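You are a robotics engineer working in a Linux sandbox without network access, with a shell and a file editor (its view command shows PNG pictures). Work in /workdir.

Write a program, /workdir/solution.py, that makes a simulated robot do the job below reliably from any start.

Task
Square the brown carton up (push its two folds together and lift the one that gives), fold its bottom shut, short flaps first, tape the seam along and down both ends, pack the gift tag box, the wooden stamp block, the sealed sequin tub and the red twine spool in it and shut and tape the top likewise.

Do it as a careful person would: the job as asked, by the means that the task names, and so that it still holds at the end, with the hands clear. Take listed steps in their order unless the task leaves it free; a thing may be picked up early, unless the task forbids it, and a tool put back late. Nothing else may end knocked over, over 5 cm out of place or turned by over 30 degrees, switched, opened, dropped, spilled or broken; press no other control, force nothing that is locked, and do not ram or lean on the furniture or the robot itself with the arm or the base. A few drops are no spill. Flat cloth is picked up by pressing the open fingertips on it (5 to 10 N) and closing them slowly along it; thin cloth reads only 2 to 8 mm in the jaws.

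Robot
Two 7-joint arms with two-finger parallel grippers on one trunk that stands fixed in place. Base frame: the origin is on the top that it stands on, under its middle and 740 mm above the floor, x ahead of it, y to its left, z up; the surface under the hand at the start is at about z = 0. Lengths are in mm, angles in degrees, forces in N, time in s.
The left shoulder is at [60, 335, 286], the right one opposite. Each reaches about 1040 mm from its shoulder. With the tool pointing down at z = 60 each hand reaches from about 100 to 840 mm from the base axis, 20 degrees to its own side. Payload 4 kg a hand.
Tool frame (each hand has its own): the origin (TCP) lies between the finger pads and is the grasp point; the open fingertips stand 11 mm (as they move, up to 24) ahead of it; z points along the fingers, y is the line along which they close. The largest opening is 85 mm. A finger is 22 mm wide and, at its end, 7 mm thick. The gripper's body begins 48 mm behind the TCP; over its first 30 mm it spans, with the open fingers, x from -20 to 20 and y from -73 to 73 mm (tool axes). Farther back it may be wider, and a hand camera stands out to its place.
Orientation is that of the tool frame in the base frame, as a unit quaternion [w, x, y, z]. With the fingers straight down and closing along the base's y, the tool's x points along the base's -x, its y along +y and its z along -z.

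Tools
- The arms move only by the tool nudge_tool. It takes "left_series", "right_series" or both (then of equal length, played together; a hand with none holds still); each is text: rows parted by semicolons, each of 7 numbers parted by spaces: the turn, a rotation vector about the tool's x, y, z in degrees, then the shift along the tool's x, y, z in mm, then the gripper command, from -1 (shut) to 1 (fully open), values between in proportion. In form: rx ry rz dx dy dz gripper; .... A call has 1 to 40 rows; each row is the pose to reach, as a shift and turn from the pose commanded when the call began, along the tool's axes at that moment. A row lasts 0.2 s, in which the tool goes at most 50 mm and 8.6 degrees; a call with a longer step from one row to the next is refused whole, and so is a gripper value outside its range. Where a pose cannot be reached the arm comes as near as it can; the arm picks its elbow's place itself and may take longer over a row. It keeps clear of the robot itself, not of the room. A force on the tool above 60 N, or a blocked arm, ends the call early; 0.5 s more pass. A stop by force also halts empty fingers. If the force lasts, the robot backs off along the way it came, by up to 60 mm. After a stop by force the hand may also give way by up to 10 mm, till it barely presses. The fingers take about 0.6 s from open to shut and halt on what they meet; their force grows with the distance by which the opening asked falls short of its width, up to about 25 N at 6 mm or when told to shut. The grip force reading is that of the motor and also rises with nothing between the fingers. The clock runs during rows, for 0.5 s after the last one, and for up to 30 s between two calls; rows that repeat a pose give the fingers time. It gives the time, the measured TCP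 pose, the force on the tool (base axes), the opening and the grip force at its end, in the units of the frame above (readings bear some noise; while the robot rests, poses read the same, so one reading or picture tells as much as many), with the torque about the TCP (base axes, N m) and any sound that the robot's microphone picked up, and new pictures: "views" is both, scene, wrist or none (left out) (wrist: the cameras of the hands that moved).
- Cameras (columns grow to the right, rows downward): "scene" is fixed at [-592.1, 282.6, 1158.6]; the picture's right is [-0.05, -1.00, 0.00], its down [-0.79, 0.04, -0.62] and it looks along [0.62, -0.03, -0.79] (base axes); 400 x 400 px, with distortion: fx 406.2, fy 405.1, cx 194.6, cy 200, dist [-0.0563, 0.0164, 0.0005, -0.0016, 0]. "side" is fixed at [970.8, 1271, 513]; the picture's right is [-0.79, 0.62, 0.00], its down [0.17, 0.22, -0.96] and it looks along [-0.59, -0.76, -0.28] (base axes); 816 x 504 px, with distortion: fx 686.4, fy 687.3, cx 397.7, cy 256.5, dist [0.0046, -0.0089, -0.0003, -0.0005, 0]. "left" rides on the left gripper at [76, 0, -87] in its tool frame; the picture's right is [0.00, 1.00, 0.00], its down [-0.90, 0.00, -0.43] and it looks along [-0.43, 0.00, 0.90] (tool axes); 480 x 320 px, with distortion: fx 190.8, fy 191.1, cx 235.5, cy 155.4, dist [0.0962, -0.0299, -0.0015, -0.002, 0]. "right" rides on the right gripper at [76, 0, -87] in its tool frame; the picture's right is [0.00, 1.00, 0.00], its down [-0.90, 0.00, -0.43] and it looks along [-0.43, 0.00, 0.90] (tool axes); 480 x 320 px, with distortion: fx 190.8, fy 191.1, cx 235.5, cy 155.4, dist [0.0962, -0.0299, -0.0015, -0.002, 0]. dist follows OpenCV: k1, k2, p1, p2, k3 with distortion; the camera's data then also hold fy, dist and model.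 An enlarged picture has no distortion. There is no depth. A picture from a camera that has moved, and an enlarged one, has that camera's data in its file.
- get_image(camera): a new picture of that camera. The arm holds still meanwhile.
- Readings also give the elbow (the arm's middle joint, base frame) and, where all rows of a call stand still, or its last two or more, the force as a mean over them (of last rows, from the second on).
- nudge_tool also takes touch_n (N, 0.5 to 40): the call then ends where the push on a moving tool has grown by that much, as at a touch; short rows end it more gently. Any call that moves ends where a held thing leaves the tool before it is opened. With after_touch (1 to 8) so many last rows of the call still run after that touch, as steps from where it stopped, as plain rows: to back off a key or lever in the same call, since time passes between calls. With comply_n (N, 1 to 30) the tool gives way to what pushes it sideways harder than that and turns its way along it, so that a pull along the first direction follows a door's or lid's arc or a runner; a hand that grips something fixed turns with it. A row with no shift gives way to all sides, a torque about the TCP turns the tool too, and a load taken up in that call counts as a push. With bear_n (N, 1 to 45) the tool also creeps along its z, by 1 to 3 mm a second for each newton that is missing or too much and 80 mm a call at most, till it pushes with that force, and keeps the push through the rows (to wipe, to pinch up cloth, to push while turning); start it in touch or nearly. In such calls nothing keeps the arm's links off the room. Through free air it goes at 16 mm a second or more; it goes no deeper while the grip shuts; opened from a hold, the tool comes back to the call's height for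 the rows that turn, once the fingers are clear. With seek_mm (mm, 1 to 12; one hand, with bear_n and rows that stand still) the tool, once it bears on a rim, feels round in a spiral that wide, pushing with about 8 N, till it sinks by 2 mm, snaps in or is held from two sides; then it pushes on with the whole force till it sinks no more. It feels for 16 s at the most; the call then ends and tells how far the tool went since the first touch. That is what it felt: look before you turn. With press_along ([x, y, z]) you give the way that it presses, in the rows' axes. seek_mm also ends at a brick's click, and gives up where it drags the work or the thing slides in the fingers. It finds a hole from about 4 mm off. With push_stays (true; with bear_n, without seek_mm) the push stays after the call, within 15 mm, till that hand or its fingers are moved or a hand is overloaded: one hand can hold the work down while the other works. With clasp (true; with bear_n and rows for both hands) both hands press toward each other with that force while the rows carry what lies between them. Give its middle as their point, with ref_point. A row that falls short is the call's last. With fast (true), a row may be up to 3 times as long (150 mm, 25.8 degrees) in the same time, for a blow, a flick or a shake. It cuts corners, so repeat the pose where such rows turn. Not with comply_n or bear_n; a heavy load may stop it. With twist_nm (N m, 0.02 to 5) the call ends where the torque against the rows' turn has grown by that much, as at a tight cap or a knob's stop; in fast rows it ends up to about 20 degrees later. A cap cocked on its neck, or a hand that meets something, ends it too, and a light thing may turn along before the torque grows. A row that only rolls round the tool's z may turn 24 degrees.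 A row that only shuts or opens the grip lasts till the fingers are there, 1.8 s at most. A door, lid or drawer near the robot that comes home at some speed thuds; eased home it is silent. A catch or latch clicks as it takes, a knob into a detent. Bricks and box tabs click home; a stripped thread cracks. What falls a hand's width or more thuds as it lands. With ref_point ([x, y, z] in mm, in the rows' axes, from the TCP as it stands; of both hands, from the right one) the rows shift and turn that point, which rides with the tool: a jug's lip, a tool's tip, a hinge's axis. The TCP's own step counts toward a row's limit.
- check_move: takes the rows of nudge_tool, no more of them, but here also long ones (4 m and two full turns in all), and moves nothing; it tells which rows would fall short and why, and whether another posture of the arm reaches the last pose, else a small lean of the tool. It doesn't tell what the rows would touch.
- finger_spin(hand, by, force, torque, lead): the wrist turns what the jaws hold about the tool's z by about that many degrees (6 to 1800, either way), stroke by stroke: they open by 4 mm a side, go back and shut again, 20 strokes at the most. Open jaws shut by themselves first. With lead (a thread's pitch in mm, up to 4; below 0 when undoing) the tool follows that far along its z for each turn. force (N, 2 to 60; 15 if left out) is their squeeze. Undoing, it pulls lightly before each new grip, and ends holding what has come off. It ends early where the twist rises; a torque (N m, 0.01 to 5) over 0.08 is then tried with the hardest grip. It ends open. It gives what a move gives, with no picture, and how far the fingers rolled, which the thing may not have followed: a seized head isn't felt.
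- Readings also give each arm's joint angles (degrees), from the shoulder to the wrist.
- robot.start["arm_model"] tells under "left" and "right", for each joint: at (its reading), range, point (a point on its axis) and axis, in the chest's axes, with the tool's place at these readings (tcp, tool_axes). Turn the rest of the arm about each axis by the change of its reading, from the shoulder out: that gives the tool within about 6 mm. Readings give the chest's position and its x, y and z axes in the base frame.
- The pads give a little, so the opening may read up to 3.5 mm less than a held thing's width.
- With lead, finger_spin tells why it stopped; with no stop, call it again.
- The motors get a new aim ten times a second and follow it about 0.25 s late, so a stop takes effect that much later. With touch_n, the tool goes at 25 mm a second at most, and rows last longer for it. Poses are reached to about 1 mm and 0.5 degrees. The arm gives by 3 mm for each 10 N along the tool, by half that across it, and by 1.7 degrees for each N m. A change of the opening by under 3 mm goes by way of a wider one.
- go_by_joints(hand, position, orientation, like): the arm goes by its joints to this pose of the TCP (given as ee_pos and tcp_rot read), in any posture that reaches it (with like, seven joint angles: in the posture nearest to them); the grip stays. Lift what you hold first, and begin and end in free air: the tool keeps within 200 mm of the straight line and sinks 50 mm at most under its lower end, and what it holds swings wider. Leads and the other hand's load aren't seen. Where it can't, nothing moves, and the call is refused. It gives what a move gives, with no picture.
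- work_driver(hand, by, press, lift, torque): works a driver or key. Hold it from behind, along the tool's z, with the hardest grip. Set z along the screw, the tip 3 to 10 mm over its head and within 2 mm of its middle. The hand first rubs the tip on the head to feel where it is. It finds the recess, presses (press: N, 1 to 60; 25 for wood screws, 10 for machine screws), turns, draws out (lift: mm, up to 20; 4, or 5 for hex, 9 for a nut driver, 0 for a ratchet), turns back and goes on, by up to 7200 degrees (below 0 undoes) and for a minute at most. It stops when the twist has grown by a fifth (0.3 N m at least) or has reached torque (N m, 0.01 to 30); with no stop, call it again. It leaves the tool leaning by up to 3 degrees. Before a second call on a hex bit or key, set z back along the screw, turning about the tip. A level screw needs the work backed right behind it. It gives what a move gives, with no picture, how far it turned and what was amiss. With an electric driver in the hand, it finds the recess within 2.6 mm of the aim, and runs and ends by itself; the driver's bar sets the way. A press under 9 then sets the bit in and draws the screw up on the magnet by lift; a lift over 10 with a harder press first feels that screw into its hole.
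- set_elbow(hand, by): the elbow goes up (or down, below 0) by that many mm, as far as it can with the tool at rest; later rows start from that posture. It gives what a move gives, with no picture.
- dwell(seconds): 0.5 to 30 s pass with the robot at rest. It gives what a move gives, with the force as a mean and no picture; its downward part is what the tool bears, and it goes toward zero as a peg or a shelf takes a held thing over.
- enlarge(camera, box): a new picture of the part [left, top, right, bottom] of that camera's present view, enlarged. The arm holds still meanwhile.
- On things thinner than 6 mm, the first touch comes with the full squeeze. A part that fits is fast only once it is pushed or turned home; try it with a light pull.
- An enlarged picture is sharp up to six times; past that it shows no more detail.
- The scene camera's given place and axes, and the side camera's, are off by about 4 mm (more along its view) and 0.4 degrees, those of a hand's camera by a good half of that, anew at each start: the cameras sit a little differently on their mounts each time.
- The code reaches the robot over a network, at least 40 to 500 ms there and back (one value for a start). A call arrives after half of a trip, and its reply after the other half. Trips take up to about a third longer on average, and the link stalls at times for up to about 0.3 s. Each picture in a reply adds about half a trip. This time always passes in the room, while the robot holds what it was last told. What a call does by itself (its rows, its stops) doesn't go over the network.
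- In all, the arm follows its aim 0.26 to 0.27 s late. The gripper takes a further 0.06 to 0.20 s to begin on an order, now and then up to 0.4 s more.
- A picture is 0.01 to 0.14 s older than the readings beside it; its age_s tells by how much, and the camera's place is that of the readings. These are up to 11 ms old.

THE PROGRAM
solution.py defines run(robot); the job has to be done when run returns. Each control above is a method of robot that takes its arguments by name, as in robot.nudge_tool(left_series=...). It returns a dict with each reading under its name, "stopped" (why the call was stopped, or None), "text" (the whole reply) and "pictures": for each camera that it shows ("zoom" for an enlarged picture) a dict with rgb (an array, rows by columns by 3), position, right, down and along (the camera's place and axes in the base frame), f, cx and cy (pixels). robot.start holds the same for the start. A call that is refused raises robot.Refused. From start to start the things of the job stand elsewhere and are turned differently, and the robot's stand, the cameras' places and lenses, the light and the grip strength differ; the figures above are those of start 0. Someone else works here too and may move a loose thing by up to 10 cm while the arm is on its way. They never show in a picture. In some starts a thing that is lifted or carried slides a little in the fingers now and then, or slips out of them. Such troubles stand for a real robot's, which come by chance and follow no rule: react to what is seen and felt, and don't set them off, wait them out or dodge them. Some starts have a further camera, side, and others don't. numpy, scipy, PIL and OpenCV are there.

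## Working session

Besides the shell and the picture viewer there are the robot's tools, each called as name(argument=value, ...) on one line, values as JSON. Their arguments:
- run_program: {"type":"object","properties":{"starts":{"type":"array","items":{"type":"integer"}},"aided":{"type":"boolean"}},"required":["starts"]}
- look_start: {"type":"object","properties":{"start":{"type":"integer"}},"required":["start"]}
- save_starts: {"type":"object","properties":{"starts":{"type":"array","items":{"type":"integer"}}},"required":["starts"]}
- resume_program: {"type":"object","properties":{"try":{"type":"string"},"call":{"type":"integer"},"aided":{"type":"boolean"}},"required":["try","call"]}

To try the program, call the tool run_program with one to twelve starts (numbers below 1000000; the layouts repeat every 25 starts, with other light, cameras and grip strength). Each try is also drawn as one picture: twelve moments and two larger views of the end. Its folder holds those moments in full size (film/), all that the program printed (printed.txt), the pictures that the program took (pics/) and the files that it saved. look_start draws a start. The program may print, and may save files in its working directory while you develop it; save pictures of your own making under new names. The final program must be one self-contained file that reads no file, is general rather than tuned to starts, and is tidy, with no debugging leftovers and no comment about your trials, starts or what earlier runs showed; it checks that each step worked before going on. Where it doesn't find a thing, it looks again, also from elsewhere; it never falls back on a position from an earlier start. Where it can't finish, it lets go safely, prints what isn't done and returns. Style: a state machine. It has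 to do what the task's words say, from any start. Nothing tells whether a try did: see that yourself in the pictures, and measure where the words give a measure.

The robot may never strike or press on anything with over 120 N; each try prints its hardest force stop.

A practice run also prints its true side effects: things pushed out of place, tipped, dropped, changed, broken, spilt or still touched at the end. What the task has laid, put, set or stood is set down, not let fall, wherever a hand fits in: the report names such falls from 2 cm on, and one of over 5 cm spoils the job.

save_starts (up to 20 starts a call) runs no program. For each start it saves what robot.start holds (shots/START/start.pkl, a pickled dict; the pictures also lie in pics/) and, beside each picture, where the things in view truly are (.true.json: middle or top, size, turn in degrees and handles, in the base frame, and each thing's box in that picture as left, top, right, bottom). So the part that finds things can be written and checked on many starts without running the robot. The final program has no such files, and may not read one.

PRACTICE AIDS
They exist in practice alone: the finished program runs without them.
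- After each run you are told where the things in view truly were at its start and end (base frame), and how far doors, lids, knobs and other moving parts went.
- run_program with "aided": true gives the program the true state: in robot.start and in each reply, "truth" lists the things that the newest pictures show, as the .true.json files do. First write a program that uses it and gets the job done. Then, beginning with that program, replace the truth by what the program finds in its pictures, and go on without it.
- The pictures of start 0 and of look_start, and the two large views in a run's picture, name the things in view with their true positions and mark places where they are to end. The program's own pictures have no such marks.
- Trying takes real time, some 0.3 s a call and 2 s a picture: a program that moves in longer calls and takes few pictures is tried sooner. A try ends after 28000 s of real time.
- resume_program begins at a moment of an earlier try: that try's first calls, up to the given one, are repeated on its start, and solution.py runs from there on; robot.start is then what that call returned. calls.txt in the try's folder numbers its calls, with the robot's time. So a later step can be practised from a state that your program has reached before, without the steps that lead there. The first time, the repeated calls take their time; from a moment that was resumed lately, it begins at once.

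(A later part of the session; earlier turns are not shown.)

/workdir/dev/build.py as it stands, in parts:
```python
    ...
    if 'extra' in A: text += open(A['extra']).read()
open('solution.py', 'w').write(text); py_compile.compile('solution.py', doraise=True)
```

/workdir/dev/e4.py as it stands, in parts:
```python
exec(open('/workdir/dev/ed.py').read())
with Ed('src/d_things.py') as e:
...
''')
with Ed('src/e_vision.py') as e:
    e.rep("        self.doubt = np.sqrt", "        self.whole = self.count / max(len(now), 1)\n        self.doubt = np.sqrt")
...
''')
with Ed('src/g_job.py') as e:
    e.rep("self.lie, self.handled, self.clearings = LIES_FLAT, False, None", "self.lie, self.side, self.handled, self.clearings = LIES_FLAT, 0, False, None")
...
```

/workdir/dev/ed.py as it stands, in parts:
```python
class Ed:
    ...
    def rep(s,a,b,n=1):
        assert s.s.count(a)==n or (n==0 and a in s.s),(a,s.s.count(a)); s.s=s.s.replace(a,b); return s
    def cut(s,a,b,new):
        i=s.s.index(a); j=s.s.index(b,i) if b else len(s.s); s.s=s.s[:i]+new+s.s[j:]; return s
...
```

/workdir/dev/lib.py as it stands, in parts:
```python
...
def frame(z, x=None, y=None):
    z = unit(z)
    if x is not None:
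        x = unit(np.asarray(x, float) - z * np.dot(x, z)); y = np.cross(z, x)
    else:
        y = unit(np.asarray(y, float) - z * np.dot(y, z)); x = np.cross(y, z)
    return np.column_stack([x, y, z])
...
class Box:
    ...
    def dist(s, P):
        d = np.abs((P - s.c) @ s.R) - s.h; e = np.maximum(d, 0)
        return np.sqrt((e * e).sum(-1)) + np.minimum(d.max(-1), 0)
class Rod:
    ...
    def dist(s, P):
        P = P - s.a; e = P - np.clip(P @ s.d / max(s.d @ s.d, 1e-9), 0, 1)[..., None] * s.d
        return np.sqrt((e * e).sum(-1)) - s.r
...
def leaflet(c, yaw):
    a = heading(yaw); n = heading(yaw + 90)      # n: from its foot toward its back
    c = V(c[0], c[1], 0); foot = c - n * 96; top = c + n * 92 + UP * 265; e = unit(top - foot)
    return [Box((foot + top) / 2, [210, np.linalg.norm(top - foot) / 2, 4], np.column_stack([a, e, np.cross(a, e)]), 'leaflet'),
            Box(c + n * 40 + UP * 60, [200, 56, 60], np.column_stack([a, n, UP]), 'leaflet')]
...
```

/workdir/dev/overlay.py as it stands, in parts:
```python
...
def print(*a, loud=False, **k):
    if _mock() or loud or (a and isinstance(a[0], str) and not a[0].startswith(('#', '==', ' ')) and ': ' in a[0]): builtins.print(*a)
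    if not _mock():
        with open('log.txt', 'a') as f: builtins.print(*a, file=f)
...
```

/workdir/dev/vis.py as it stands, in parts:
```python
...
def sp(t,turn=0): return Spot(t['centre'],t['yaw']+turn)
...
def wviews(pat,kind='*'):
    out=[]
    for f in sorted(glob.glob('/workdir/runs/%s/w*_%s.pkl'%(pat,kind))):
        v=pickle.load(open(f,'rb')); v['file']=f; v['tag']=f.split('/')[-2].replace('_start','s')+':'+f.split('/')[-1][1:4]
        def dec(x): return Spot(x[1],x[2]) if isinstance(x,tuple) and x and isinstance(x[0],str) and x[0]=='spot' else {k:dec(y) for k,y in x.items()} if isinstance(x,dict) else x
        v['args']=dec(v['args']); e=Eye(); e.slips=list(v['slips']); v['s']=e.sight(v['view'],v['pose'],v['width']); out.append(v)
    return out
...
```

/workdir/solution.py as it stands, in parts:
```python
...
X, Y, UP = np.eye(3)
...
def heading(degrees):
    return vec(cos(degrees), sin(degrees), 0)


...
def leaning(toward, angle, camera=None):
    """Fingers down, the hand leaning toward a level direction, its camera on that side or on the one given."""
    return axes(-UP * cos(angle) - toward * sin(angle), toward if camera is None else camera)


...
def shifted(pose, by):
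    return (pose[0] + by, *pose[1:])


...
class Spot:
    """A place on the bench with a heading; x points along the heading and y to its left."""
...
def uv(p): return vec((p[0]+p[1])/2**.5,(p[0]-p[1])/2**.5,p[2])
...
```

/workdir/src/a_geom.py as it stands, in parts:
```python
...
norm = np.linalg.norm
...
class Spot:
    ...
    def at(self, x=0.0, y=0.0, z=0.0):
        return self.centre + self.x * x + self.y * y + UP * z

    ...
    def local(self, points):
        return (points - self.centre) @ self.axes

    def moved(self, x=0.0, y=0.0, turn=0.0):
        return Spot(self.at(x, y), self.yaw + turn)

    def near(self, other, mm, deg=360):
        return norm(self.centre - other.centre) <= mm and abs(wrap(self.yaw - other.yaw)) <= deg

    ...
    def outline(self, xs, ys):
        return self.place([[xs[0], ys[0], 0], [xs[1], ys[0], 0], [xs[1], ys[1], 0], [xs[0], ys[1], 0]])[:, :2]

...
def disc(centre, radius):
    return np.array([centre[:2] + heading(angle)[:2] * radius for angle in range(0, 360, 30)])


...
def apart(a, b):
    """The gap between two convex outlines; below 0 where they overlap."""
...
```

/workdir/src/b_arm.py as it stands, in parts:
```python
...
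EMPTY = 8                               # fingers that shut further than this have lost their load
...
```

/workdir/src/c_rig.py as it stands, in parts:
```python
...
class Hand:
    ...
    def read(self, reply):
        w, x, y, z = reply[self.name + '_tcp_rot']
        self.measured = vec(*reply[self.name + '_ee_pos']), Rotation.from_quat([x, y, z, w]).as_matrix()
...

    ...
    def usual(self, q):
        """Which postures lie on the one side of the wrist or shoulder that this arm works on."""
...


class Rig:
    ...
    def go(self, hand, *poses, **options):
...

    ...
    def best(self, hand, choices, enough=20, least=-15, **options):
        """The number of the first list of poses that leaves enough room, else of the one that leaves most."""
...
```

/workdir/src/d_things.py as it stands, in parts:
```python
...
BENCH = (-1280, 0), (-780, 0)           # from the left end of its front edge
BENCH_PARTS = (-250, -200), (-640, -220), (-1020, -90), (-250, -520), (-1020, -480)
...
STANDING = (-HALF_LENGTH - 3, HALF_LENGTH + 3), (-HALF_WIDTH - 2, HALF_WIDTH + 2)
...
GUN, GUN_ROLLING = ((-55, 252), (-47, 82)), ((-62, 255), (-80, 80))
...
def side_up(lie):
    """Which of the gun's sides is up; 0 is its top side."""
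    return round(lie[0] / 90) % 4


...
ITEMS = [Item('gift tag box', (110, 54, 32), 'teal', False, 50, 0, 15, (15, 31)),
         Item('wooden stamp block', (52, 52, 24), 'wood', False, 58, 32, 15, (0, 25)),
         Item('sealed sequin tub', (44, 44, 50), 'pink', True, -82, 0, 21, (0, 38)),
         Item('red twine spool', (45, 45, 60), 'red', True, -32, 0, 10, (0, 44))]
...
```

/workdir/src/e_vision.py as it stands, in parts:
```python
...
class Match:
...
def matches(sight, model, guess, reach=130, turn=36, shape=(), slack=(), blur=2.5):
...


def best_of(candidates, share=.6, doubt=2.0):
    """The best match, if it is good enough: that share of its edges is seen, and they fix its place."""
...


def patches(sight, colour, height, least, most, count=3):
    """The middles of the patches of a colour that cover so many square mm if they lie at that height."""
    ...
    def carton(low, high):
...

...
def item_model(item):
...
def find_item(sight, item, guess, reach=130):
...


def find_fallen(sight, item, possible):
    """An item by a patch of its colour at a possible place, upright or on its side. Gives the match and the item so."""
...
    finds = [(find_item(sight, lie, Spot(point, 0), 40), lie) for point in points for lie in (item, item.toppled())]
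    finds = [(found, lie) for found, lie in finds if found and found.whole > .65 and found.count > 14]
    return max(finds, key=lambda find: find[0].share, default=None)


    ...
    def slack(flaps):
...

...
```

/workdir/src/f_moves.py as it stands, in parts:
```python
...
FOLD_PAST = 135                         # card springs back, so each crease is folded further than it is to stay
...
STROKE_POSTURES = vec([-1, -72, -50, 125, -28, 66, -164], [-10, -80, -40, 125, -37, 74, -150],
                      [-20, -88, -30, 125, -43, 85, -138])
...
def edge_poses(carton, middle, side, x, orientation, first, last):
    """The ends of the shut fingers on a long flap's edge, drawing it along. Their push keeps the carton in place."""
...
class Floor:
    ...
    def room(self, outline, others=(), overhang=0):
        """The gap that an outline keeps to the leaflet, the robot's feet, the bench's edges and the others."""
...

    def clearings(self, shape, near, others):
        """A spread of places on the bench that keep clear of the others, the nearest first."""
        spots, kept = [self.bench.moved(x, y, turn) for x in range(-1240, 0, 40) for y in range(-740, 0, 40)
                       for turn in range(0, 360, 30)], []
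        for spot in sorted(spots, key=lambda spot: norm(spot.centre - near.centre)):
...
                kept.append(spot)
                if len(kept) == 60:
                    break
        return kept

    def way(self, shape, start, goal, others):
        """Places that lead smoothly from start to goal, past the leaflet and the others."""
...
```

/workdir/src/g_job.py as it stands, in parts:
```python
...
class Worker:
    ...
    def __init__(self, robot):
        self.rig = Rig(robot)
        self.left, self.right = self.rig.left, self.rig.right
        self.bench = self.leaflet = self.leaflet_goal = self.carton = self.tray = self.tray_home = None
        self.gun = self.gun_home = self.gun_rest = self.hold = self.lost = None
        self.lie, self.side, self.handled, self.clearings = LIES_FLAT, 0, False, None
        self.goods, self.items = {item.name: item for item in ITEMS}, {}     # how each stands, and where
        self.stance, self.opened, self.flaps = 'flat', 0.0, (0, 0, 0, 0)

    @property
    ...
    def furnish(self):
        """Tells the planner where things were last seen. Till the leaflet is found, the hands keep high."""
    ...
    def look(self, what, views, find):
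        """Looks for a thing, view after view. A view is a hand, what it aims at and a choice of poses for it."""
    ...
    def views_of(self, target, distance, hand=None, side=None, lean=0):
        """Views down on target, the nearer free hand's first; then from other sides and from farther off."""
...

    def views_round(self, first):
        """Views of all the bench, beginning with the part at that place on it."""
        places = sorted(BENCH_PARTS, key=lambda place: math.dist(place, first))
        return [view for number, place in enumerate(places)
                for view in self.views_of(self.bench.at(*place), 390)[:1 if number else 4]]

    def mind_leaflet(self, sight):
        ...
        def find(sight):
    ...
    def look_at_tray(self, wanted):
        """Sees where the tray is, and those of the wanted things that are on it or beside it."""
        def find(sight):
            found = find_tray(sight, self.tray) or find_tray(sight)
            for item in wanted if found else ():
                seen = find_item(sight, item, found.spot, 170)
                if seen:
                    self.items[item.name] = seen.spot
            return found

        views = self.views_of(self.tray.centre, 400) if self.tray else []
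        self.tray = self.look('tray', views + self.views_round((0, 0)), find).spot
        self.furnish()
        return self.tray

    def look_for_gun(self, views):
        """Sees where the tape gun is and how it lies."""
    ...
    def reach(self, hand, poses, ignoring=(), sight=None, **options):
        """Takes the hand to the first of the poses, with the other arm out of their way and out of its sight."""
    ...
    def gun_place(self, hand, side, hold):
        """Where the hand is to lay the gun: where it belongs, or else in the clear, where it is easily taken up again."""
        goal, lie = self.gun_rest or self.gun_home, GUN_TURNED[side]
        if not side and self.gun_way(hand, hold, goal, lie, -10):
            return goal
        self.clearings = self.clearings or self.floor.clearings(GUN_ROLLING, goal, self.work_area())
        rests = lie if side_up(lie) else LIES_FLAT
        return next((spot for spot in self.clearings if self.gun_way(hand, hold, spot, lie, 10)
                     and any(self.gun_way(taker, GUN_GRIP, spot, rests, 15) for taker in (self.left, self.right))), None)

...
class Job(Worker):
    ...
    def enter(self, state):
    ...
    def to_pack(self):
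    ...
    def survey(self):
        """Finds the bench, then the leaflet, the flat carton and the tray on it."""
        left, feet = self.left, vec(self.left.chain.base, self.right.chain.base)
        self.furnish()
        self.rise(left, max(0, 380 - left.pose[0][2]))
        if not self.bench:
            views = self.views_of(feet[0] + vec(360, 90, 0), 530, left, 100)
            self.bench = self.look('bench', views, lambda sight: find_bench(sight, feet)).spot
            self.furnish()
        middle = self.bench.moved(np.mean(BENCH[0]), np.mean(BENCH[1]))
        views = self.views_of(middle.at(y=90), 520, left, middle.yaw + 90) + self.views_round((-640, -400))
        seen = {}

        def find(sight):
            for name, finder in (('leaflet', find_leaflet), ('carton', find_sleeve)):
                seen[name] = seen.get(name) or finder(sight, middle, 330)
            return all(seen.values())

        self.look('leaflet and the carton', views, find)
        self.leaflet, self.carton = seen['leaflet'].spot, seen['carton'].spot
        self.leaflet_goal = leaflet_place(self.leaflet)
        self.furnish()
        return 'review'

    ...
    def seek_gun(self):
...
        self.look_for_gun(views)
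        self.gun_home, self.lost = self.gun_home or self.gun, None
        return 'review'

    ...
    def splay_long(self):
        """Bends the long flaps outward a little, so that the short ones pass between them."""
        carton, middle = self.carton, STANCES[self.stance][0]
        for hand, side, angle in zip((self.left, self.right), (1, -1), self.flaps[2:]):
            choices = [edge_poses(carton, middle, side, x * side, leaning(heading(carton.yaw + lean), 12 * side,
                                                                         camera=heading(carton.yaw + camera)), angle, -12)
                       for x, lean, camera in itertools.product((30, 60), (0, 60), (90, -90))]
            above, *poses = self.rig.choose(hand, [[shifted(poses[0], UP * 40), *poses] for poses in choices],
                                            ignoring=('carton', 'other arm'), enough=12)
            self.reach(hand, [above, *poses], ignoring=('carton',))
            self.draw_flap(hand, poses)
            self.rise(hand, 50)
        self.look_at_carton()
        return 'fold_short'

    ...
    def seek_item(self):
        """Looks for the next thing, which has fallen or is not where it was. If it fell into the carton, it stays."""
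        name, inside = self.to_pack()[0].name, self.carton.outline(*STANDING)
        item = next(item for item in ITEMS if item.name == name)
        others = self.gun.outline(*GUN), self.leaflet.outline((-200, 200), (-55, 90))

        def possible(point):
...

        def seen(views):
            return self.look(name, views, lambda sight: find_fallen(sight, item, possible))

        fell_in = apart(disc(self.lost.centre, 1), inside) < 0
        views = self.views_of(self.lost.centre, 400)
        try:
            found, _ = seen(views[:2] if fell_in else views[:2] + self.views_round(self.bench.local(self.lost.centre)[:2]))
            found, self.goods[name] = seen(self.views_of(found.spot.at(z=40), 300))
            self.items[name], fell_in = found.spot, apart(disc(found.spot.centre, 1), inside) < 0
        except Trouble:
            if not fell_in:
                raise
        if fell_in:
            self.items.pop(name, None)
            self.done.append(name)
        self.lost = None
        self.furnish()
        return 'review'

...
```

View /workdir/dev/m.png

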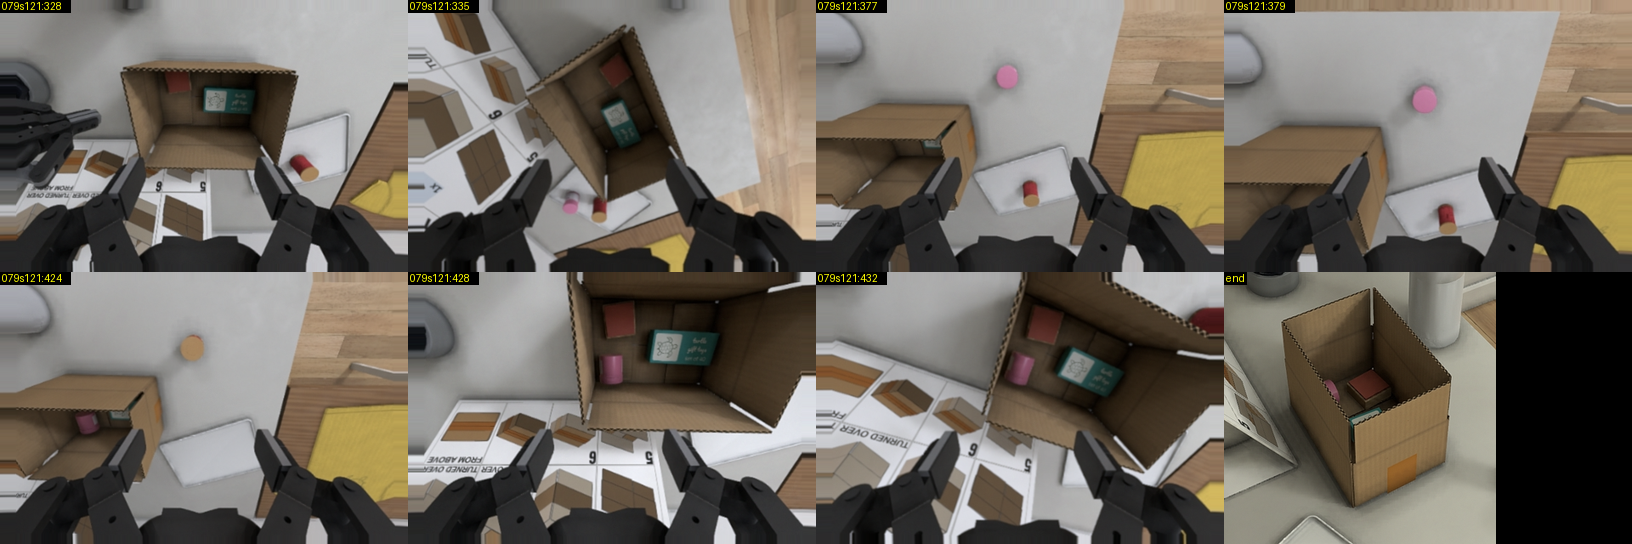

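```bash
cd /workdir && python3 - <<'E'
exec(open('/workdir/dev/ed.py').read())
with Ed('src/e_vision.py') as e:
    e.rep("    points = [point for point in patches(sight, item.colour, 35, 120, 9000, 8) if possible(point)]\n",
          "    points = [point for colour, _ in item_model(item) for point in patches(sight, colour, 35, 300, 9000, 8) if possible(point)]\n")
with Ed('src/g_job.py') as e:
    e.cut('''        name, inside = self.to_pack()[0].name''','''        self.lost = None
        self.furnish()
        return 'review'

    def pick''','''        item, inside = next(item for item in ITEMS if item.name not in self.done), self.carton.outline(*STANDING)
        others = inside, self.gun.outline(*GUN), self.leaflet.outline((-200, 200), (-55, 90))

        def possible(point):
            return self.bench.local(point)[:2].max() < -15 and all(apart(disc(point, 1), other) > 0 for other in others)

        def seen(views):
            return self.look(item.name, views, lambda sight: find_fallen(sight, item, possible))

        over_carton = apart(disc(self.lost.centre, 10), inside) < 0
        views = self.views_of(self.lost.centre, 400)[:2] + self.views_round(self.lost)[:1 if over_carton else None]
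        try:
            found, _ = seen(views)
            found, self.goods[item.name] = seen(self.views_of(found.spot.at(z=40), 300))
            self.items[item.name] = found.spot
        except Trouble:
            if not over_carton:
                raise
            self.done.append(item.name)
''')
    e.rep('''    def views_round(self, first):
        """Views of all the bench, beginning with the part at that place on it."""
        places = sorted(BENCH_PARTS, key=lambda place: math.dist(place, first))
        return [view for number, place in enumerate(places)
                for view in self.views_of(self.bench.at(*place), 390)[:1 if number else 4]]
''','''    def views_round(self, first):
        """Views of all the bench, beginning with the part nearest to that spot."""
        places = sorted((self.bench.at(*part) for part in BENCH_PARTS), key=lambda place: norm(place - first.centre))
        return [view for number, place in enumerate(places) for view in self.views_of(place, 390)[:1 if number else 4]]
''')
    e.rep("self.views_round((0, 0))","self.views_round(self.bench)")
    e.rep("self.views_round((-640, -400))","self.views_round(middle.moved(y=-10))")
    e.rep('''        views = self.views_round(self.bench.local(self.lost.centre)[:2] if self.lost else (BENCH[0][0], 0))
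        if self.lost:
            views = self.views_of(self.lost.centre, 390) + views
        self.look_for_gun(views)
''','''        views = self.views_of(self.lost.centre, 390) if self.lost else []
        self.look_for_gun(views + self.views_round(self.lost or self.bench.moved(BENCH[0][0])))
''')
E
timeout 250 python3 - <<'E'
exec(open('/workdir/dev/vis.py').read())
V=wviews('079_start121','seek_item')+wviews('077_start121','seek_item')[:30:3]
for v in V:
    a=v['args']
    others=a['carton'].outline(*STANDING),a['gun'].outline(*GUN),a['leaflet'].outline((-200,200),(-55,90))
    possible=lambda p: a['bench'].local(p)[:2].max()<-15 and all(apart(disc(p,1),o)>0 for o in others)
    out=[]
    for item in ITEMS:
        r=find_fallen(v['s'],item,possible); t=v['all'].get(item.name)
        if r: out.append((item.name[:6],'ok' if r[0].spot.near(sp(t),12) and r[1] is item else 'FALSE',int(r[0].count),float(round(r[0].whole,2))))
    print(v['tag'],out)
E
cat dev/dr.sh; awk 'length>120{print FILENAME": "FNR": "length}' src/*.py | wc -l; grep -n "print(" src/*.py
```

```text
079s121:328 [('red tw', 'ok', 32, 0.68)]
079s121:335 []
079s121:377 [('sealed', 'ok', 20, 1.0), ('red tw', 'ok', 34, 0.74)]
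079s121:379 [('sealed', 'ok', 22, 1.0), ('red tw', 'ok', 35, 0.73)]
079s121:424 []
079s121:428 []
079s121:432 []
077s121:100 []
077s121:101 []
077s121:103 []
077s121:105 [('sealed', 'ok', 17, 0.77), ('red tw', 'ok', 29, 0.69)]
077s121:110 []
077s121:111 []
077s121:114 []
077s121:117 [('sealed', 'ok', 17, 0.77), ('red tw', 'ok', 29, 0.69)]
077s121:121 []
077s121:122 []
#!/bin/bash
# dr.sh [flags] layouts... : dry runs on two cores
cd /workdir; F=(); L=(); for a in "$@"; do [[ $a == -* ]] && F+=($a) || L+=($a); done
export OMP_NUM_THREADS=1 OPENBLAS_NUM_THREADS=1
printf '%s\n' "${L[@]}" | xargs -P2 -I{} sh -c "timeout 280 python3 dev/dry.py {} ${F[*]} > /tmp/dry{}.txt 2>&1"
for i in "${L[@]}"; do cut -c1-260 /tmp/dry$i.txt; done
25
src/g_job.py:344:            print('tilt', tilt, 'spin', spin, 'squeeze', squeeze())
src/g_job.py:467:                print(f'{state}: {trouble}')
src/g_job.py:541:                print(f'giving up: {trouble}')
src/g_job.py:543:        print('Not done:', '; '.join(steps_left))
src/g_job.py:548:        print('The carton is packed, shut and taped.')
src/g_job.py:591:        print('board', hand.width, hand.force)
src/g_job.py:593:        print('board', hand.width, hand.force)
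src/g_job.py:682:        print('opened', self.opened)
src/g_job.py:822:        print('tilt', self.tilt)
src/g_job.py:855:        print('wall', touch, near)
src/g_job.py:859:        print('top', top - lid, rig.heard)
src/g_job.py:875:        print('far', far, rig.heard)
src/g_job.py:879:        print(rig.heard)
src/g_job.py:902:            print('taped', side, [taped(sight, points, carton.y * 48) for points in (seam, tail)])
src/g_job.py:906:            print(f'check_tape: the tape is not seen all along the {SHUTTING[self.stance]} seam and down its ends')
src/g_job.py:962:        print('width', hand.width)
src/g_job.py:978:            print('set', touched, hand.measured[0][2] - down[0][2])
```

```bash
cd /workdir && sed -i 's/if found and found.whole > .65 and found.count > 14\]/if found and found.whole > .55 and found.count > 14]/' src/e_vision.py && python3 - <<'E'
exec(open('/workdir/dev/vis.py').read())
v=[v for v in wviews('079_start121','seek_item') if v['tag'].endswith('424')][0]; item=ITEMS[3]
pts=[p for c,_ in item_model(item) for p in patches(v['s'],c,35,300,9000,8)]; print([uv(p) for p in pts])
for m in matches(v['s'],lambda: item_model(item),sp(v['all'][item.name]),40,0,blur=1.5): print(uv(m.spot.centre),m.share,m.whole,m.count,m.doubt)
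E
python3 - <<'E'
import re
s=open('/workdir/src/g_job.py').read()
s=re.sub(r"(?m)^( +print\((?:'(?:tilt|board|opened|wall|top|far|taped|width|set)'|rig\.heard).*)$",r"\1  # dev",s)
open('/workdir/src/g_job.py','w').write(s)
exec(open('/workdir/dev/ed.py').read())
with Ed('dev/build.py') as e:
    e.rep("open('solution.py', 'w')","""else:
    text = ''.join(l for l in text.splitlines(True) if not l.rstrip().endswith('# dev'))
    hook = '    def enter(self, state):\\n        return getattr(self, state)()\\n\\n'; assert hook in text
    text = text.replace(hook, '').replace('self.enter(state)', 'getattr(self, state)()').rstrip() + '\\n'
open('solution.py', 'w')""")
E
python3 dev/build.py final; grep -n "print(" solution.py; awk 'length>120{print FILENAME": "FNR": "$0}' src/*.py; python3 -m pyflakes solution.py 2>&1 | head
```

```text
[array([185.2, 576.5,  35. ]), array([857.4, 377.4,  35. ]), array([ 622. , -119.9,   35. ])]
[ 623.7 -122.8    0. ] 0.5 0.5 19 [ 1.3  1.7 20. ]
1899:                print(f'{state}: {trouble}')
1970:                print(f'giving up: {trouble}')
1972:        print('Not done:', '; '.join(steps_left))
1977:        print('The carton is packed, shut and taped.')
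2326:            print(f'check_tape: the tape is not seen all along the {SHUTTING[self.stance]} seam and down its ends')
src/b_arm.py: 31:     finger = [(half + 4, tip - 9, 9), (half + 6, tip - 28, 12), (half * .7 + 20, tip - 55, 20), (half * .4 + 28, -80, 22)]
src/c_rig.py: 111:             if hand.load is not None and (hand.width < EMPTY or 'held thing left' in stop and hand.name + ' hand' in stop):
src/d_things.py: 52:     """The hand's pose in the gun's frame, on the handle from that side. At a lean of 50 the handle rests on the palm."""
src/e_vision.py: 74:     """A hand's camera. It sits a little off its given place, and the open fingertips in its pictures tell by how much."""
src/e_vision.py: 259:         return [('red', drum(0, 0, width / 2 - 2, base + 3, base + height)), ('card', drum(0, 0, width / 2, base + height))]
src/e_vision.py: 266:     """The carton in that stance and rolled on by an angle, its left, right, front and back flaps folded in by so much."""
src/e_vision.py: 303:     return best_of((match for point in points for match in matches(sight, tray_model, Spot(point, 0), 140, 90, blur=2)), .45)
src/e_vision.py: 307:     """The tape gun, flat near a guess or else by a patch of its colour. Once handled it may lie in any way: its shape."""
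src/e_vision.py: 352:     points = [point for colour, _ in item_model(item) for point in patches(sight, colour, 35, 300, 9000, 8) if possible(point)]
src/f_moves.py: 102:     return [[shifted(grip, gun.x * x + gun.y * y + UP * z) for x, y, z in ((0, 0, 0), (0, 0, 15), (*out, 25), (*out, 160))]
src/f_moves.py: 140:     spots = [Spot(home.centre - STATION.y * back, home.yaw + turn) for back in range(0, 31, 3) for turn in range(-12, 13, 2)]
src/f_moves.py: 193:             if self.room(spot.outline(*shape), others, -30) > 12 and not any(spot.near(other, 70, 10) for other in kept):
src/g_job.py: 102:             return max(((found, stance) for found, stance in finds if found), key=lambda find: find[0].share, default=None)
src/g_job.py: 150:         fit = hand.usual(q) & (chain.slack(q) > 12) & (abs(positions[:, 2] - 400) < 110) & (orientations[:, 2, 2] < -.75)
src/g_job.py: 202:         number = rig.best(hand, ways, enough=5, like=hand.q, ignoring=('carton', 'handle', 'gun', 'leaflet', 'unseen', *self.items))
src/g_job.py: 246:         """Takes a hand over one of the grips on a thing. Gives it and its poses along as much of the way as it can go."""
src/g_job.py: 375:         """Where the hand is to lay the gun: where it belongs, or else in the clear, where it is easily taken up again."""
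src/g_job.py: 382:                      and any(self.gun_way(taker, GUN_GRIP, spot, rests, 15) for taker in (self.left, self.right))), None)
src/g_job.py: 399:         self.reach(hand, [(*shifted(near, UP * 60), 52), near, grip, shifted(grip, UP * 160)], ignoring=('handle', 'gun'))
src/g_job.py: 637:         route = [(ajar, 0, 0), (40, 0, 0), (58, 20, .2 * slide), (90, 38, .4 * slide), (FOLD_PAST, FOLD_PAST - 88, slide)]
src/g_job.py: 710:                                                                          camera=heading(carton.yaw + camera)), angle, -12)
src/g_job.py: 734:         rig.move({hand: [shifted(hand.pose, UP * 50 + carton.x * side * 15), shifted(hand.pose, UP * 120 + carton.x * side * 90)]
src/g_job.py: 786:         return self.rig.best(self.left, strokes, enough=9, least=0, ignoring=('carton', 'other arm'), like=STROKE_POSTURES,
src/g_job.py: 944:         spot = self.items[item.name] = self.look(item.name, views, lambda sight: find_item(sight, item, guess, 200)).spot
src/g_job.py: 977:             touched = rig.go(hand, inside, near, touch_n=6) or rig.go(hand, shifted(down, UP * -(14 + item.support)), touch_n=4)
python3.13: No module named pyflakes
```

```bash
cd /workdir && python3 - <<'E'
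exec(open('/workdir/dev/ed.py').read())
with Ed('src/b_arm.py') as e:
    e.rep("(half + 6, tip - 28, 12), (half * .7 + 20, tip - 55, 20), (half * .4 + 28, -80, 22)]","(half + 6, tip - 28, 12), (half * .7 + 20, tip - 55, 20),\n              (half * .4 + 28, -80, 22)]")
with Ed('src/c_rig.py') as e:
    e.rep("""            if hand.load is not None and (hand.width < EMPTY or 'held thing left' in stop and hand.name + ' hand' in stop):
""","""            emptied = hand.width < EMPTY or 'held thing left' in stop and hand.name + ' hand' in stop
            if hand.load is not None and emptied:
""")
with Ed('src/d_things.py') as e:
    e.rep("""The hand's pose in the gun's frame, on the handle from that side. At a lean of 50 the handle rests on the palm.""","""The hand's pose on the handle from that side, in the gun's frame. At lean 50 the handle rests on the palm.""")
with Ed('src/e_vision.py') as e:
    e.rep("It sits a little off its given place, and the open fingertips in its pictures tell by how much.","It sits a little off its given place; the open fingertips in its pictures tell how far.")
    e.rep("base + 3, base + height)), ('card', drum","base + 3, base + height)),\n                ('card', drum")
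    e.rep("The carton in that stance and rolled on by an angle, its left, right, front and back flaps folded in by so much.","The carton in that stance, rolled on by an angle, its left, right, front and back flaps folded in so far.")
    e.rep("    return best_of((match for point in points for match in matches(sight, tray_model, Spot(point, 0), 140, 90, blur=2)), .45)\n",
          "    return best_of((match for point in points\n                    for match in matches(sight, tray_model, Spot(point, 0), 140, 90, blur=2)), .45)\n")
    e.rep("The tape gun, flat near a guess or else by a patch of its colour. Once handled it may lie in any way: its shape.","The tape gun, flat near a guess or else by a patch of its colour. Once handled, it may lie in any way.")
    e.rep("for colour, _ in item_model(item) for point in patches(sight, colour, 35, 300, 9000, 8) if possible(point)]","for colour, _ in item_model(item) for point in patches(sight, colour, 35, 300, 9000, 8)\n              if possible(point)]")
with Ed('src/f_moves.py') as e:
    e.rep("""    return [[shifted(grip, gun.x * x + gun.y * y + UP * z) for x, y, z in ((0, 0, 0), (0, 0, 15), (*out, 25), (*out, 160))]
""","""    return [[shifted(grip, gun.axes @ by) for by in ((0, 0, 0), (0, 0, 15), (*out, 25), (*out, 160))]
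""")
    e.rep("home.yaw + turn) for back in range(0, 31, 3) for turn in range(-12, 13, 2)]","home.yaw + turn)\n             for back in range(0, 31, 3) for turn in range(-12, 13, 2)]")
    e.rep("if self.room(spot.outline(*shape), others, -30) > 12 and not any(spot.near(other, 70, 10) for other in kept):","if self.room(spot.outline(*shape), others, -30) > 12 and not any(spot.near(near, 70, 10) for near in kept):")
    e.rep('def clearings(self, shape, near, others):','def clearings(self, shape, home, others):')
    e.rep("key=lambda spot: norm(spot.centre - near.centre)):","key=lambda spot: norm(spot.centre - home.centre)):")
    e.rep("the others, the nearest first.","the others, the nearest to home first.")
    e.rep("not any(spot.near(near, 70, 10) for near in kept):","not any(spot.near(old, 70, 10) for old in kept):")
with Ed('src/g_job.py') as e:
    e.rep("            return max(((found, stance) for found, stance in finds if found), key=lambda find: find[0].share, default=None)\n",
          "            return max((find for find in finds if find[0]), key=lambda find: find[0].share, default=None)\n")
    e.rep("        fit = hand.usual(q) & (chain.slack(q) > 12) & (abs(positions[:, 2] - 400) < 110) & (orientations[:, 2, 2] < -.75)\n",
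          "        hanging = (abs(positions[:, 2] - 400) < 110) & (orientations[:, 2, 2] < -.75)\n        fit = hanging & hand.usual(q) & (chain.slack(q) > 12)\n")
    e.rep("        number = rig.best(hand, ways, enough=5, like=hand.q, ignoring=('carton', 'handle', 'gun', 'leaflet', 'unseen', *self.items))\n",
          "        things = 'carton', 'handle', 'gun', 'leaflet', 'unseen', *self.items\n        number = rig.best(hand, ways, enough=5, like=hand.q, ignoring=things)\n")
    e.rep("Gives it and its poses along as much of the way as it can go.","Gives it and its poses as far along the way as it can go.")
    e.rep("where it belongs, or else in the clear, where it is easily taken up again.","where it belongs, or else where it is easily taken up again.")
    e.rep("""        rests = lie if side_up(lie) else LIES_FLAT
""","""        rests, takers = lie if side_up(lie) else LIES_FLAT, (self.left, self.right)
""")
    e.rep("for taker in (self.left, self.right))), None)","for taker in takers)), None)")
    e.rep("        self.reach(hand, [(*shifted(near, UP * 60), 52), near, grip, shifted(grip, UP * 160)], ignoring=('handle', 'gun'))\n",
          "        way = [(*shifted(near, UP * 60), 52), near, grip, shifted(grip, UP * 160)]\n        self.reach(hand, way, ignoring=('handle', 'gun'))\n")
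    e.rep("(90, 38, .4 * slide), (FOLD_PAST, FOLD_PAST - 88, slide)]","(90, 38, .4 * slide),\n                 (FOLD_PAST, FOLD_PAST - 88, slide)]")
    e.cut("""            choices = [edge_poses(carton, middle, side, x * side, leaning(""","""            above, *poses = self.rig.choose""","""            orientations = [leaning(heading(carton.yaw + lean), 12 * side, camera=heading(carton.yaw + camera))
                            for lean, camera in itertools.product((0, 60), (90, -90))]
            choices = [edge_poses(carton, middle, side, x * side, orientation, angle, -12)
                       for x, orientation in itertools.product((30, 60), orientations)]
""")
    e.rep("""shifted(hand.pose, UP * 50 + carton.x * side * 15), shifted(hand.pose, UP * 120 + carton.x * side * 90)]
""","""shifted(hand.pose, UP * up + carton.x * side * out) for up, out in ((50, 15), (120, 90))]
""")
    e.rep("""ignoring=('carton', 'other arm'), like=STROKE_POSTURES,
                             shape=np.r_""","""ignoring=('carton', 'other arm'),
                             like=STROKE_POSTURES, shape=np.r_""")
    e.rep("        spot = self.items[item.name] = self.look(item.name, views, lambda sight: find_item(sight, item, guess, 200)).spot\n",
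          "        spot = self.look(item.name, views, lambda sight: find_item(sight, item, guess, 200)).spot\n        self.items[item.name] = spot\n")
    e.rep("            touched = rig.go(hand, inside, near, touch_n=6) or rig.go(hand, shifted(down, UP * -(14 + item.support)), touch_n=4)\n",
          "            lowest = shifted(down, UP * -(14 + item.support))\n            touched = rig.go(hand, inside, near, touch_n=6) or rig.go(hand, lowest, touch_n=4)\n")
E
python3 dev/build.py final; awk 'length>120{print FILENAME": "FNR": "$0}' solution.py; dev/dr.sh 23 2 | tail -12; python3 dev/build.py tries=8
```

```text
23 cpu 129 ['tilt 0', 'tilt 0', '== over at call 452, t 1073 finish MB 179 cpu 126']
   pick left room -2 t 12 calls 3 -2 leaflet ball 23 step 3/4 [-174  -72   92   75   87   94   87]
2 cpu 70 ['tilt 0', 'tilt 0', '== over at call 359, t 824 finish MB 178 cpu 68']
```

run_program(starts=[125,127,128,129,130,131,132,133,136,142,143,148], aided=true)

```text
start 125: the program ran to its end; ended at 1289 s after 548 calls; force stops 0; side effects: none; picture: runs/080_start125/film.png
truly, at the start (base frame, mm): brown carton middle [171.0, 193.0, 2.0], turned -127.0 degrees; gift tag box middle [254.0, 456.0, 20.0], turned 63.0 degrees; brown carton inside top [135.0, 219.0, 79.0], turned -127.0 degrees; wooden stamp block middle [378.0, 331.0, 16.0], turned 56.0 degrees; sealed sequin tub middle [421.0, 414.0, 29.0], turned 60.0 degrees; red twine spool middle [332.0, 421.0, 34.0], turned -120.0 degrees; carton leaflet middle [384.0, -11.0, 133.0], turned -144.0 degrees; order tray middle [332.0, 410.0, 5.0], turned 60.0 degrees; brown carton back top flap middle [151.0, 19.0, 11.0], turned to 0.0 degrees (shut 90.0, open 0.0); brown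 carton right top flap middle [127.0, -6.0, 4.0], turned to -0.0 degrees (shut 90.0, open 0.0); brown carton left wall middle [192.0, 221.0, 8.0], turned to 2.0 degrees (shut 90.0, open 0.0); brown carton left top flap middle [260.0, 169.0, 8.0], turned to 0.0 degrees (shut 90.0, open 0.0); brown carton left bottom flap middle [124.0, 272.0, 8.0], turned to 0.0 degrees (shut 90.0, open 0.0)
truly, at the end (base frame, mm): brown carton middle [279.0, 120.0, 52.0], turned -139.0 degrees; gift tag box middle [262.0, 209.0, 23.0], turned 41.0 degrees; brown carton inside top [229.0, 178.0, 8.0], turned -139.0 degrees; wooden stamp block middle [269.0, 213.0, 51.0], turned 41.0 degrees; sealed sequin tub middle [163.0, 119.0, 32.0], turned 71.0 degrees; red twine spool middle [203.0, 157.0, 36.0], turned -109.0 degrees; carton leaflet middle [384.0, -11.0, 133.0], turned -144.0 degrees; brown carton left top flap middle [283.0, 223.0, 99.0], turned to 90.0 degrees (shut 90.0, open 0.0); brown carton left wall middle [310.0, 250.0, 52.0], turned to 87.5 degrees (shut 90.0, open 0.0); order tray middle [329.0, 405.0, 5.0], turned 60.0 degrees; brown carton back top flap middle [198.0, 203.0, 103.0], turned to 90.1 degrees (shut 90.0, open 0.0); brown carton front top flap middle [254.0, 149.0, 103.0], turned to 90.3 degrees (shut 90.0, open 0.0); brown carton back wall middle [173.0, 232.0, 52.0], turned to 92.5 degrees (shut 90.0, open 0.0); brown carton left bottom flap middle [283.0, 223.0, 5.0], turned to 89.7 degrees (shut 90.0, open 0.0); brown carton right top flap middle [170.0, 129.0, 99.0], turned to 90.0 degrees (shut 90.0, open 0.0); brown carton back bottom flap middle [198.0, 203.0, 2.0], turned to 90.0 degrees (shut 90.0, open 0.0)
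truly, parts that move: brown carton back top flap turns from 90 (shut) to 0 (open) degrees: 0 at the start, -4.7 to 90.3 on the way, 90.1 at the end; brown carton right top flap turns from 90 (shut) to 0 (open) degrees: -0 at the start, -0 to 112.4 on the way, 90 at the end; brown carton left wall turns from 90 (shut) to 0 (open) degrees: 2 at the start, 2 to 135.1 on the way, 87.5 at the end; brown carton left top flap turns from 90 (shut) to 0 (open) degrees: 0 at the start, 0 to 111.6 on the way, 90 at the end; brown carton left bottom flap turns from 90 (shut) to 0 (open) degrees: 0 at the start, 0 to 132.2 on the way, 89.7 at the end; brown carton front top flap turns from 90 (shut) to 0 (open) degrees: 0 at the start, -0.6 to 90.3 on the way, 90.3 at the end; brown carton back wall turns from 90 (shut) to 0 (open) degrees: 178 at the start, 45 to 178 on the way, 92.5 at the end; brown carton front bottom flap turns from 90 (shut) to 0 (open) degrees: 0 at the start, 0 to 90.1 on the way, 90 at the end
check_tape: the tape is not seen all along the bottom seam and down its ends
== over at call 548, t 1289 finish MB 326 cpu 208

start 127: the program ran to its end; ended at 1121 s after 461 calls; force stops 0; side effects: none; picture: runs/080_start127/film.png
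truly, at the start (base frame, mm): brown carton middle [161.0, 190.0, 2.0], turned -144.0 degrees; gift tag box middle [467.0, 375.0, 20.0], turned -161.0 degrees; brown carton inside top [135.0, 226.0, 79.0], turned -144.0 degrees; wooden stamp block middle [465.0, 550.0, 16.0], turned -168.0 degrees; sealed sequin tub middle [377.0, 521.0, 29.0], turned -164.0 degrees; red twine spool middle [435.0, 454.0, 34.0], turned 16.0 degrees; carton leaflet middle [357.0, -53.0, 133.0], turned -116.0 degrees; order tray middle [443.0, 461.0, 5.0], turned -164.0 degrees
truly, at the end (base frame, mm): brown carton middle [316.0, 167.0, 52.0], turned -138.0 degrees; gift tag box middle [297.0, 255.0, 23.0], turned -137.0 degrees; brown carton inside top [264.0, 224.0, 8.0], turned -138.0 degrees; wooden stamp block middle [306.0, 259.0, 51.0], turned 132.0 degrees; sealed sequin tub middle [202.0, 164.0, 32.0], turned -171.0 degrees; red twine spool middle [240.0, 201.0, 36.0], turned 12.0 degrees; carton leaflet middle [357.0, -53.0, 133.0], turned -116.0 degrees; order tray middle [440.0, 465.0, 5.0], turned -165.0 degrees; brown carton front top flap middle [290.0, 195.0, 103.0], turned to 90.2 degrees (shut 90.0, open 0.0); brown carton left top flap middle [318.0, 270.0, 99.0], turned to 89.9 degrees (shut 90.0, open 0.0); brown carton right top flap middle [206.0, 173.0, 99.0], turned to 89.9 degrees (shut 90.0, open 0.0); brown carton left wall middle [345.0, 297.0, 52.0], turned to 87.4 degrees (shut 90.0, open 0.0); brown carton right wall middle [179.0, 147.0, 52.0], turned to 87.4 degrees (shut 90.0, open 0.0); brown carton back top flap middle [234.0, 248.0, 103.0], turned to 90.2 degrees (shut 90.0, open 0.0); brown carton left bottom flap middle [318.0, 270.0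, 5.0], turned to 89.7 degrees (shut 90.0, open 0.0); brown carton front bottom flap middle [290.0, 195.0, 2.0], turned to 90.0 degrees (shut 90.0, open 0.0)
truly, parts that move: brown carton left wall turns from 90 (shut) to 0 (open) degrees: 2 at the start, 2 to 135.1 on the way, 87.4 at the end; brown carton left top flap turns from 90 (shut) to 0 (open) degrees: 0 at the start, 0 to 114.2 on the way, 89.9 at the end; brown carton front top flap turns from 90 (shut) to 0 (open) degrees: 0 at the start, -0.4 to 90.4 on the way, 90.2 at the end; brown carton left bottom flap turns from 90 (shut) to 0 (open) degrees: 0 at the start, 0 to 130 on the way, 89.7 at the end; brown carton front bottom flap turns from 90 (shut) to 0 (open) degrees: 0 at the start, 0 to 90.3 on the way, 90 at the end; brown carton back wall turns from 90 (shut) to 0 (open) degrees: 178 at the start, 45 to 178 on the way, 92.6 at the end; brown carton back top flap turns from 90 (shut) to 0 (open) degrees: 0 at the start, -3.7 to 90.3 on the way, 90.2 at the end; brown carton back bottom flap turns from 90 (shut) to 0 (open) degrees: 0 at the start, 0 to 90.3 on the way, 90 at the end
== over at call 461, t 1121 finish MB 279 cpu 180

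start 128: the program ran to its end; ended at 1218 s after 498 calls; force stops 0; side effects: none; picture: runs/080_start128/film.png
truly, at the start (base frame, mm): brown carton middle [113.0, 198.0, 2.0], turned -135.0 degrees; gift tag box middle [264.0, 372.0, 20.0], turned 107.0 degrees; brown carton inside top [82.0, 230.0, 79.0], turned -135.0 degrees; wooden stamp block middle [440.0, 370.0, 16.0], turned 100.0 degrees; sealed sequin tub middle [412.0, 459.0, 29.0], turned 104.0 degrees; red twine spool middle [344.0, 402.0, 34.0], turned -76.0 degrees; carton leaflet middle [325.0, -14.0, 133.0], turned -135.0 degrees; order tray middle [351.0, 394.0, 5.0], turned 104.0 degrees
truly, at the end (base frame, mm): brown carton middle [233.0, 84.0, 52.0], turned -139.0 degrees; gift tag box middle [216.0, 169.0, 23.0], turned -138.0 degrees; brown carton inside top [183.0, 142.0, 8.0], turned -139.0 degrees; wooden stamp block middle [227.0, 173.0, 51.0], turned 131.0 degrees; sealed sequin tub middle [120.0, 83.0, 32.0], turned 129.0 degrees; red twine spool middle [157.0, 118.0, 37.0], turned -49.0 degrees; order tray middle [360.0, 391.0, 5.0], turned 105.0 degrees; brown carton left top flap middle [237.0, 187.0, 99.0], turned to 90.0 degrees (shut 90.0, open 0.0); brown carton left wall middle [265.0, 214.0, 52.0], turned to 87.4 degrees (shut 90.0, open 0.0); carton leaflet middle [325.0, -14.0, 133.0], turned -135.0 degrees; brown carton back top flap middle [153.0, 167.0, 103.0], turned to 90.2 degrees (shut 90.0, open 0.0); brown carton front top flap middle [208.0, 113.0, 103.0], turned to 90.3 degrees (shut 90.0, open 0.0); brown carton left bottom flap middle [237.0, 187.0, 5.0], turned to 89.7 degrees (shut 90.0, open 0.0); brown carton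 back wall middle [127.0, 195.0, 52.0], turned to 92.6 degrees (shut 90.0, open 0.0); brown carton back bottom flap middle [153.0, 167.0, 2.0], turned to 90.0 degrees (shut 90.0, open 0.0); brown carton front bottom flap middle [208.0, 113.0, 2.0], turned to 90.0 degrees (shut 90.0, open 0.0)
truly, parts that move: brown carton left top flap turns from 90 (shut) to 0 (open) degrees: 0 at the start, 0 to 113.2 on the way, 90 at the end; brown carton left wall turns from 90 (shut) to 0 (open) degrees: 2 at the start, 2 to 135.1 on the way, 87.4 at the end; brown carton front top flap turns from 90 (shut) to 0 (open) degrees: 0 at the start, -2.5 to 90.3 on the way, 90.3 at the end; brown carton left bottom flap turns from 90 (shut) to 0 (open) degrees: 0 at the start, 0 to 130.4 on the way, 89.7 at the end; brown carton back top flap turns from 90 (shut) to 0 (open) degrees: 0 at the start, 0 to 90.3 on the way, 90.2 at the end; brown carton back wall turns from 90 (shut) to 0 (open) degrees: 178 at the start, 45 to 178 on the way, 92.6 at the end; brown carton front bottom flap turns from 90 (shut) to 0 (open) degrees: 0 at the start, 0 to 90.3 on the way, 90 at the end; brown carton back bottom flap turns from 90 (shut) to 0 (open) degrees: 0 at the start, 0 to 90.3 on the way, 90 at the end
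== over at call 498, t 1218 finish MB 288 cpu 188

start 129: the program ran to its end; ended at 1742 s after 736 calls; force stops 1, the hardest at 62 N; side effects: none; picture: runs/080_start129/film.png
truly, at the start (base frame, mm): brown carton middle [118.0, 186.0, 2.0], turned -123.0 degrees; gift tag box middle [426.0, 335.0, 20.0], turned -138.0 degrees; brown carton inside top [80.0, 210.0, 79.0], turned -123.0 degrees; wooden stamp block middle [354.0, 496.0, 16.0], turned -145.0 degrees; sealed sequin tub middle [285.0, 433.0, 29.0], turned -141.0 degrees; red twine spool middle [365.0, 395.0, 34.0], turned 39.0 degrees; carton leaflet middle [277.0, -33.0, 133.0], turned -124.0 degrees; order tray middle [370.0, 405.0, 5.0], turned -141.0 degrees; brown carton back top flap middle [110.0, 12.0, 11.0], turned to 0.0 degrees (shut 90.0, open 0.0)
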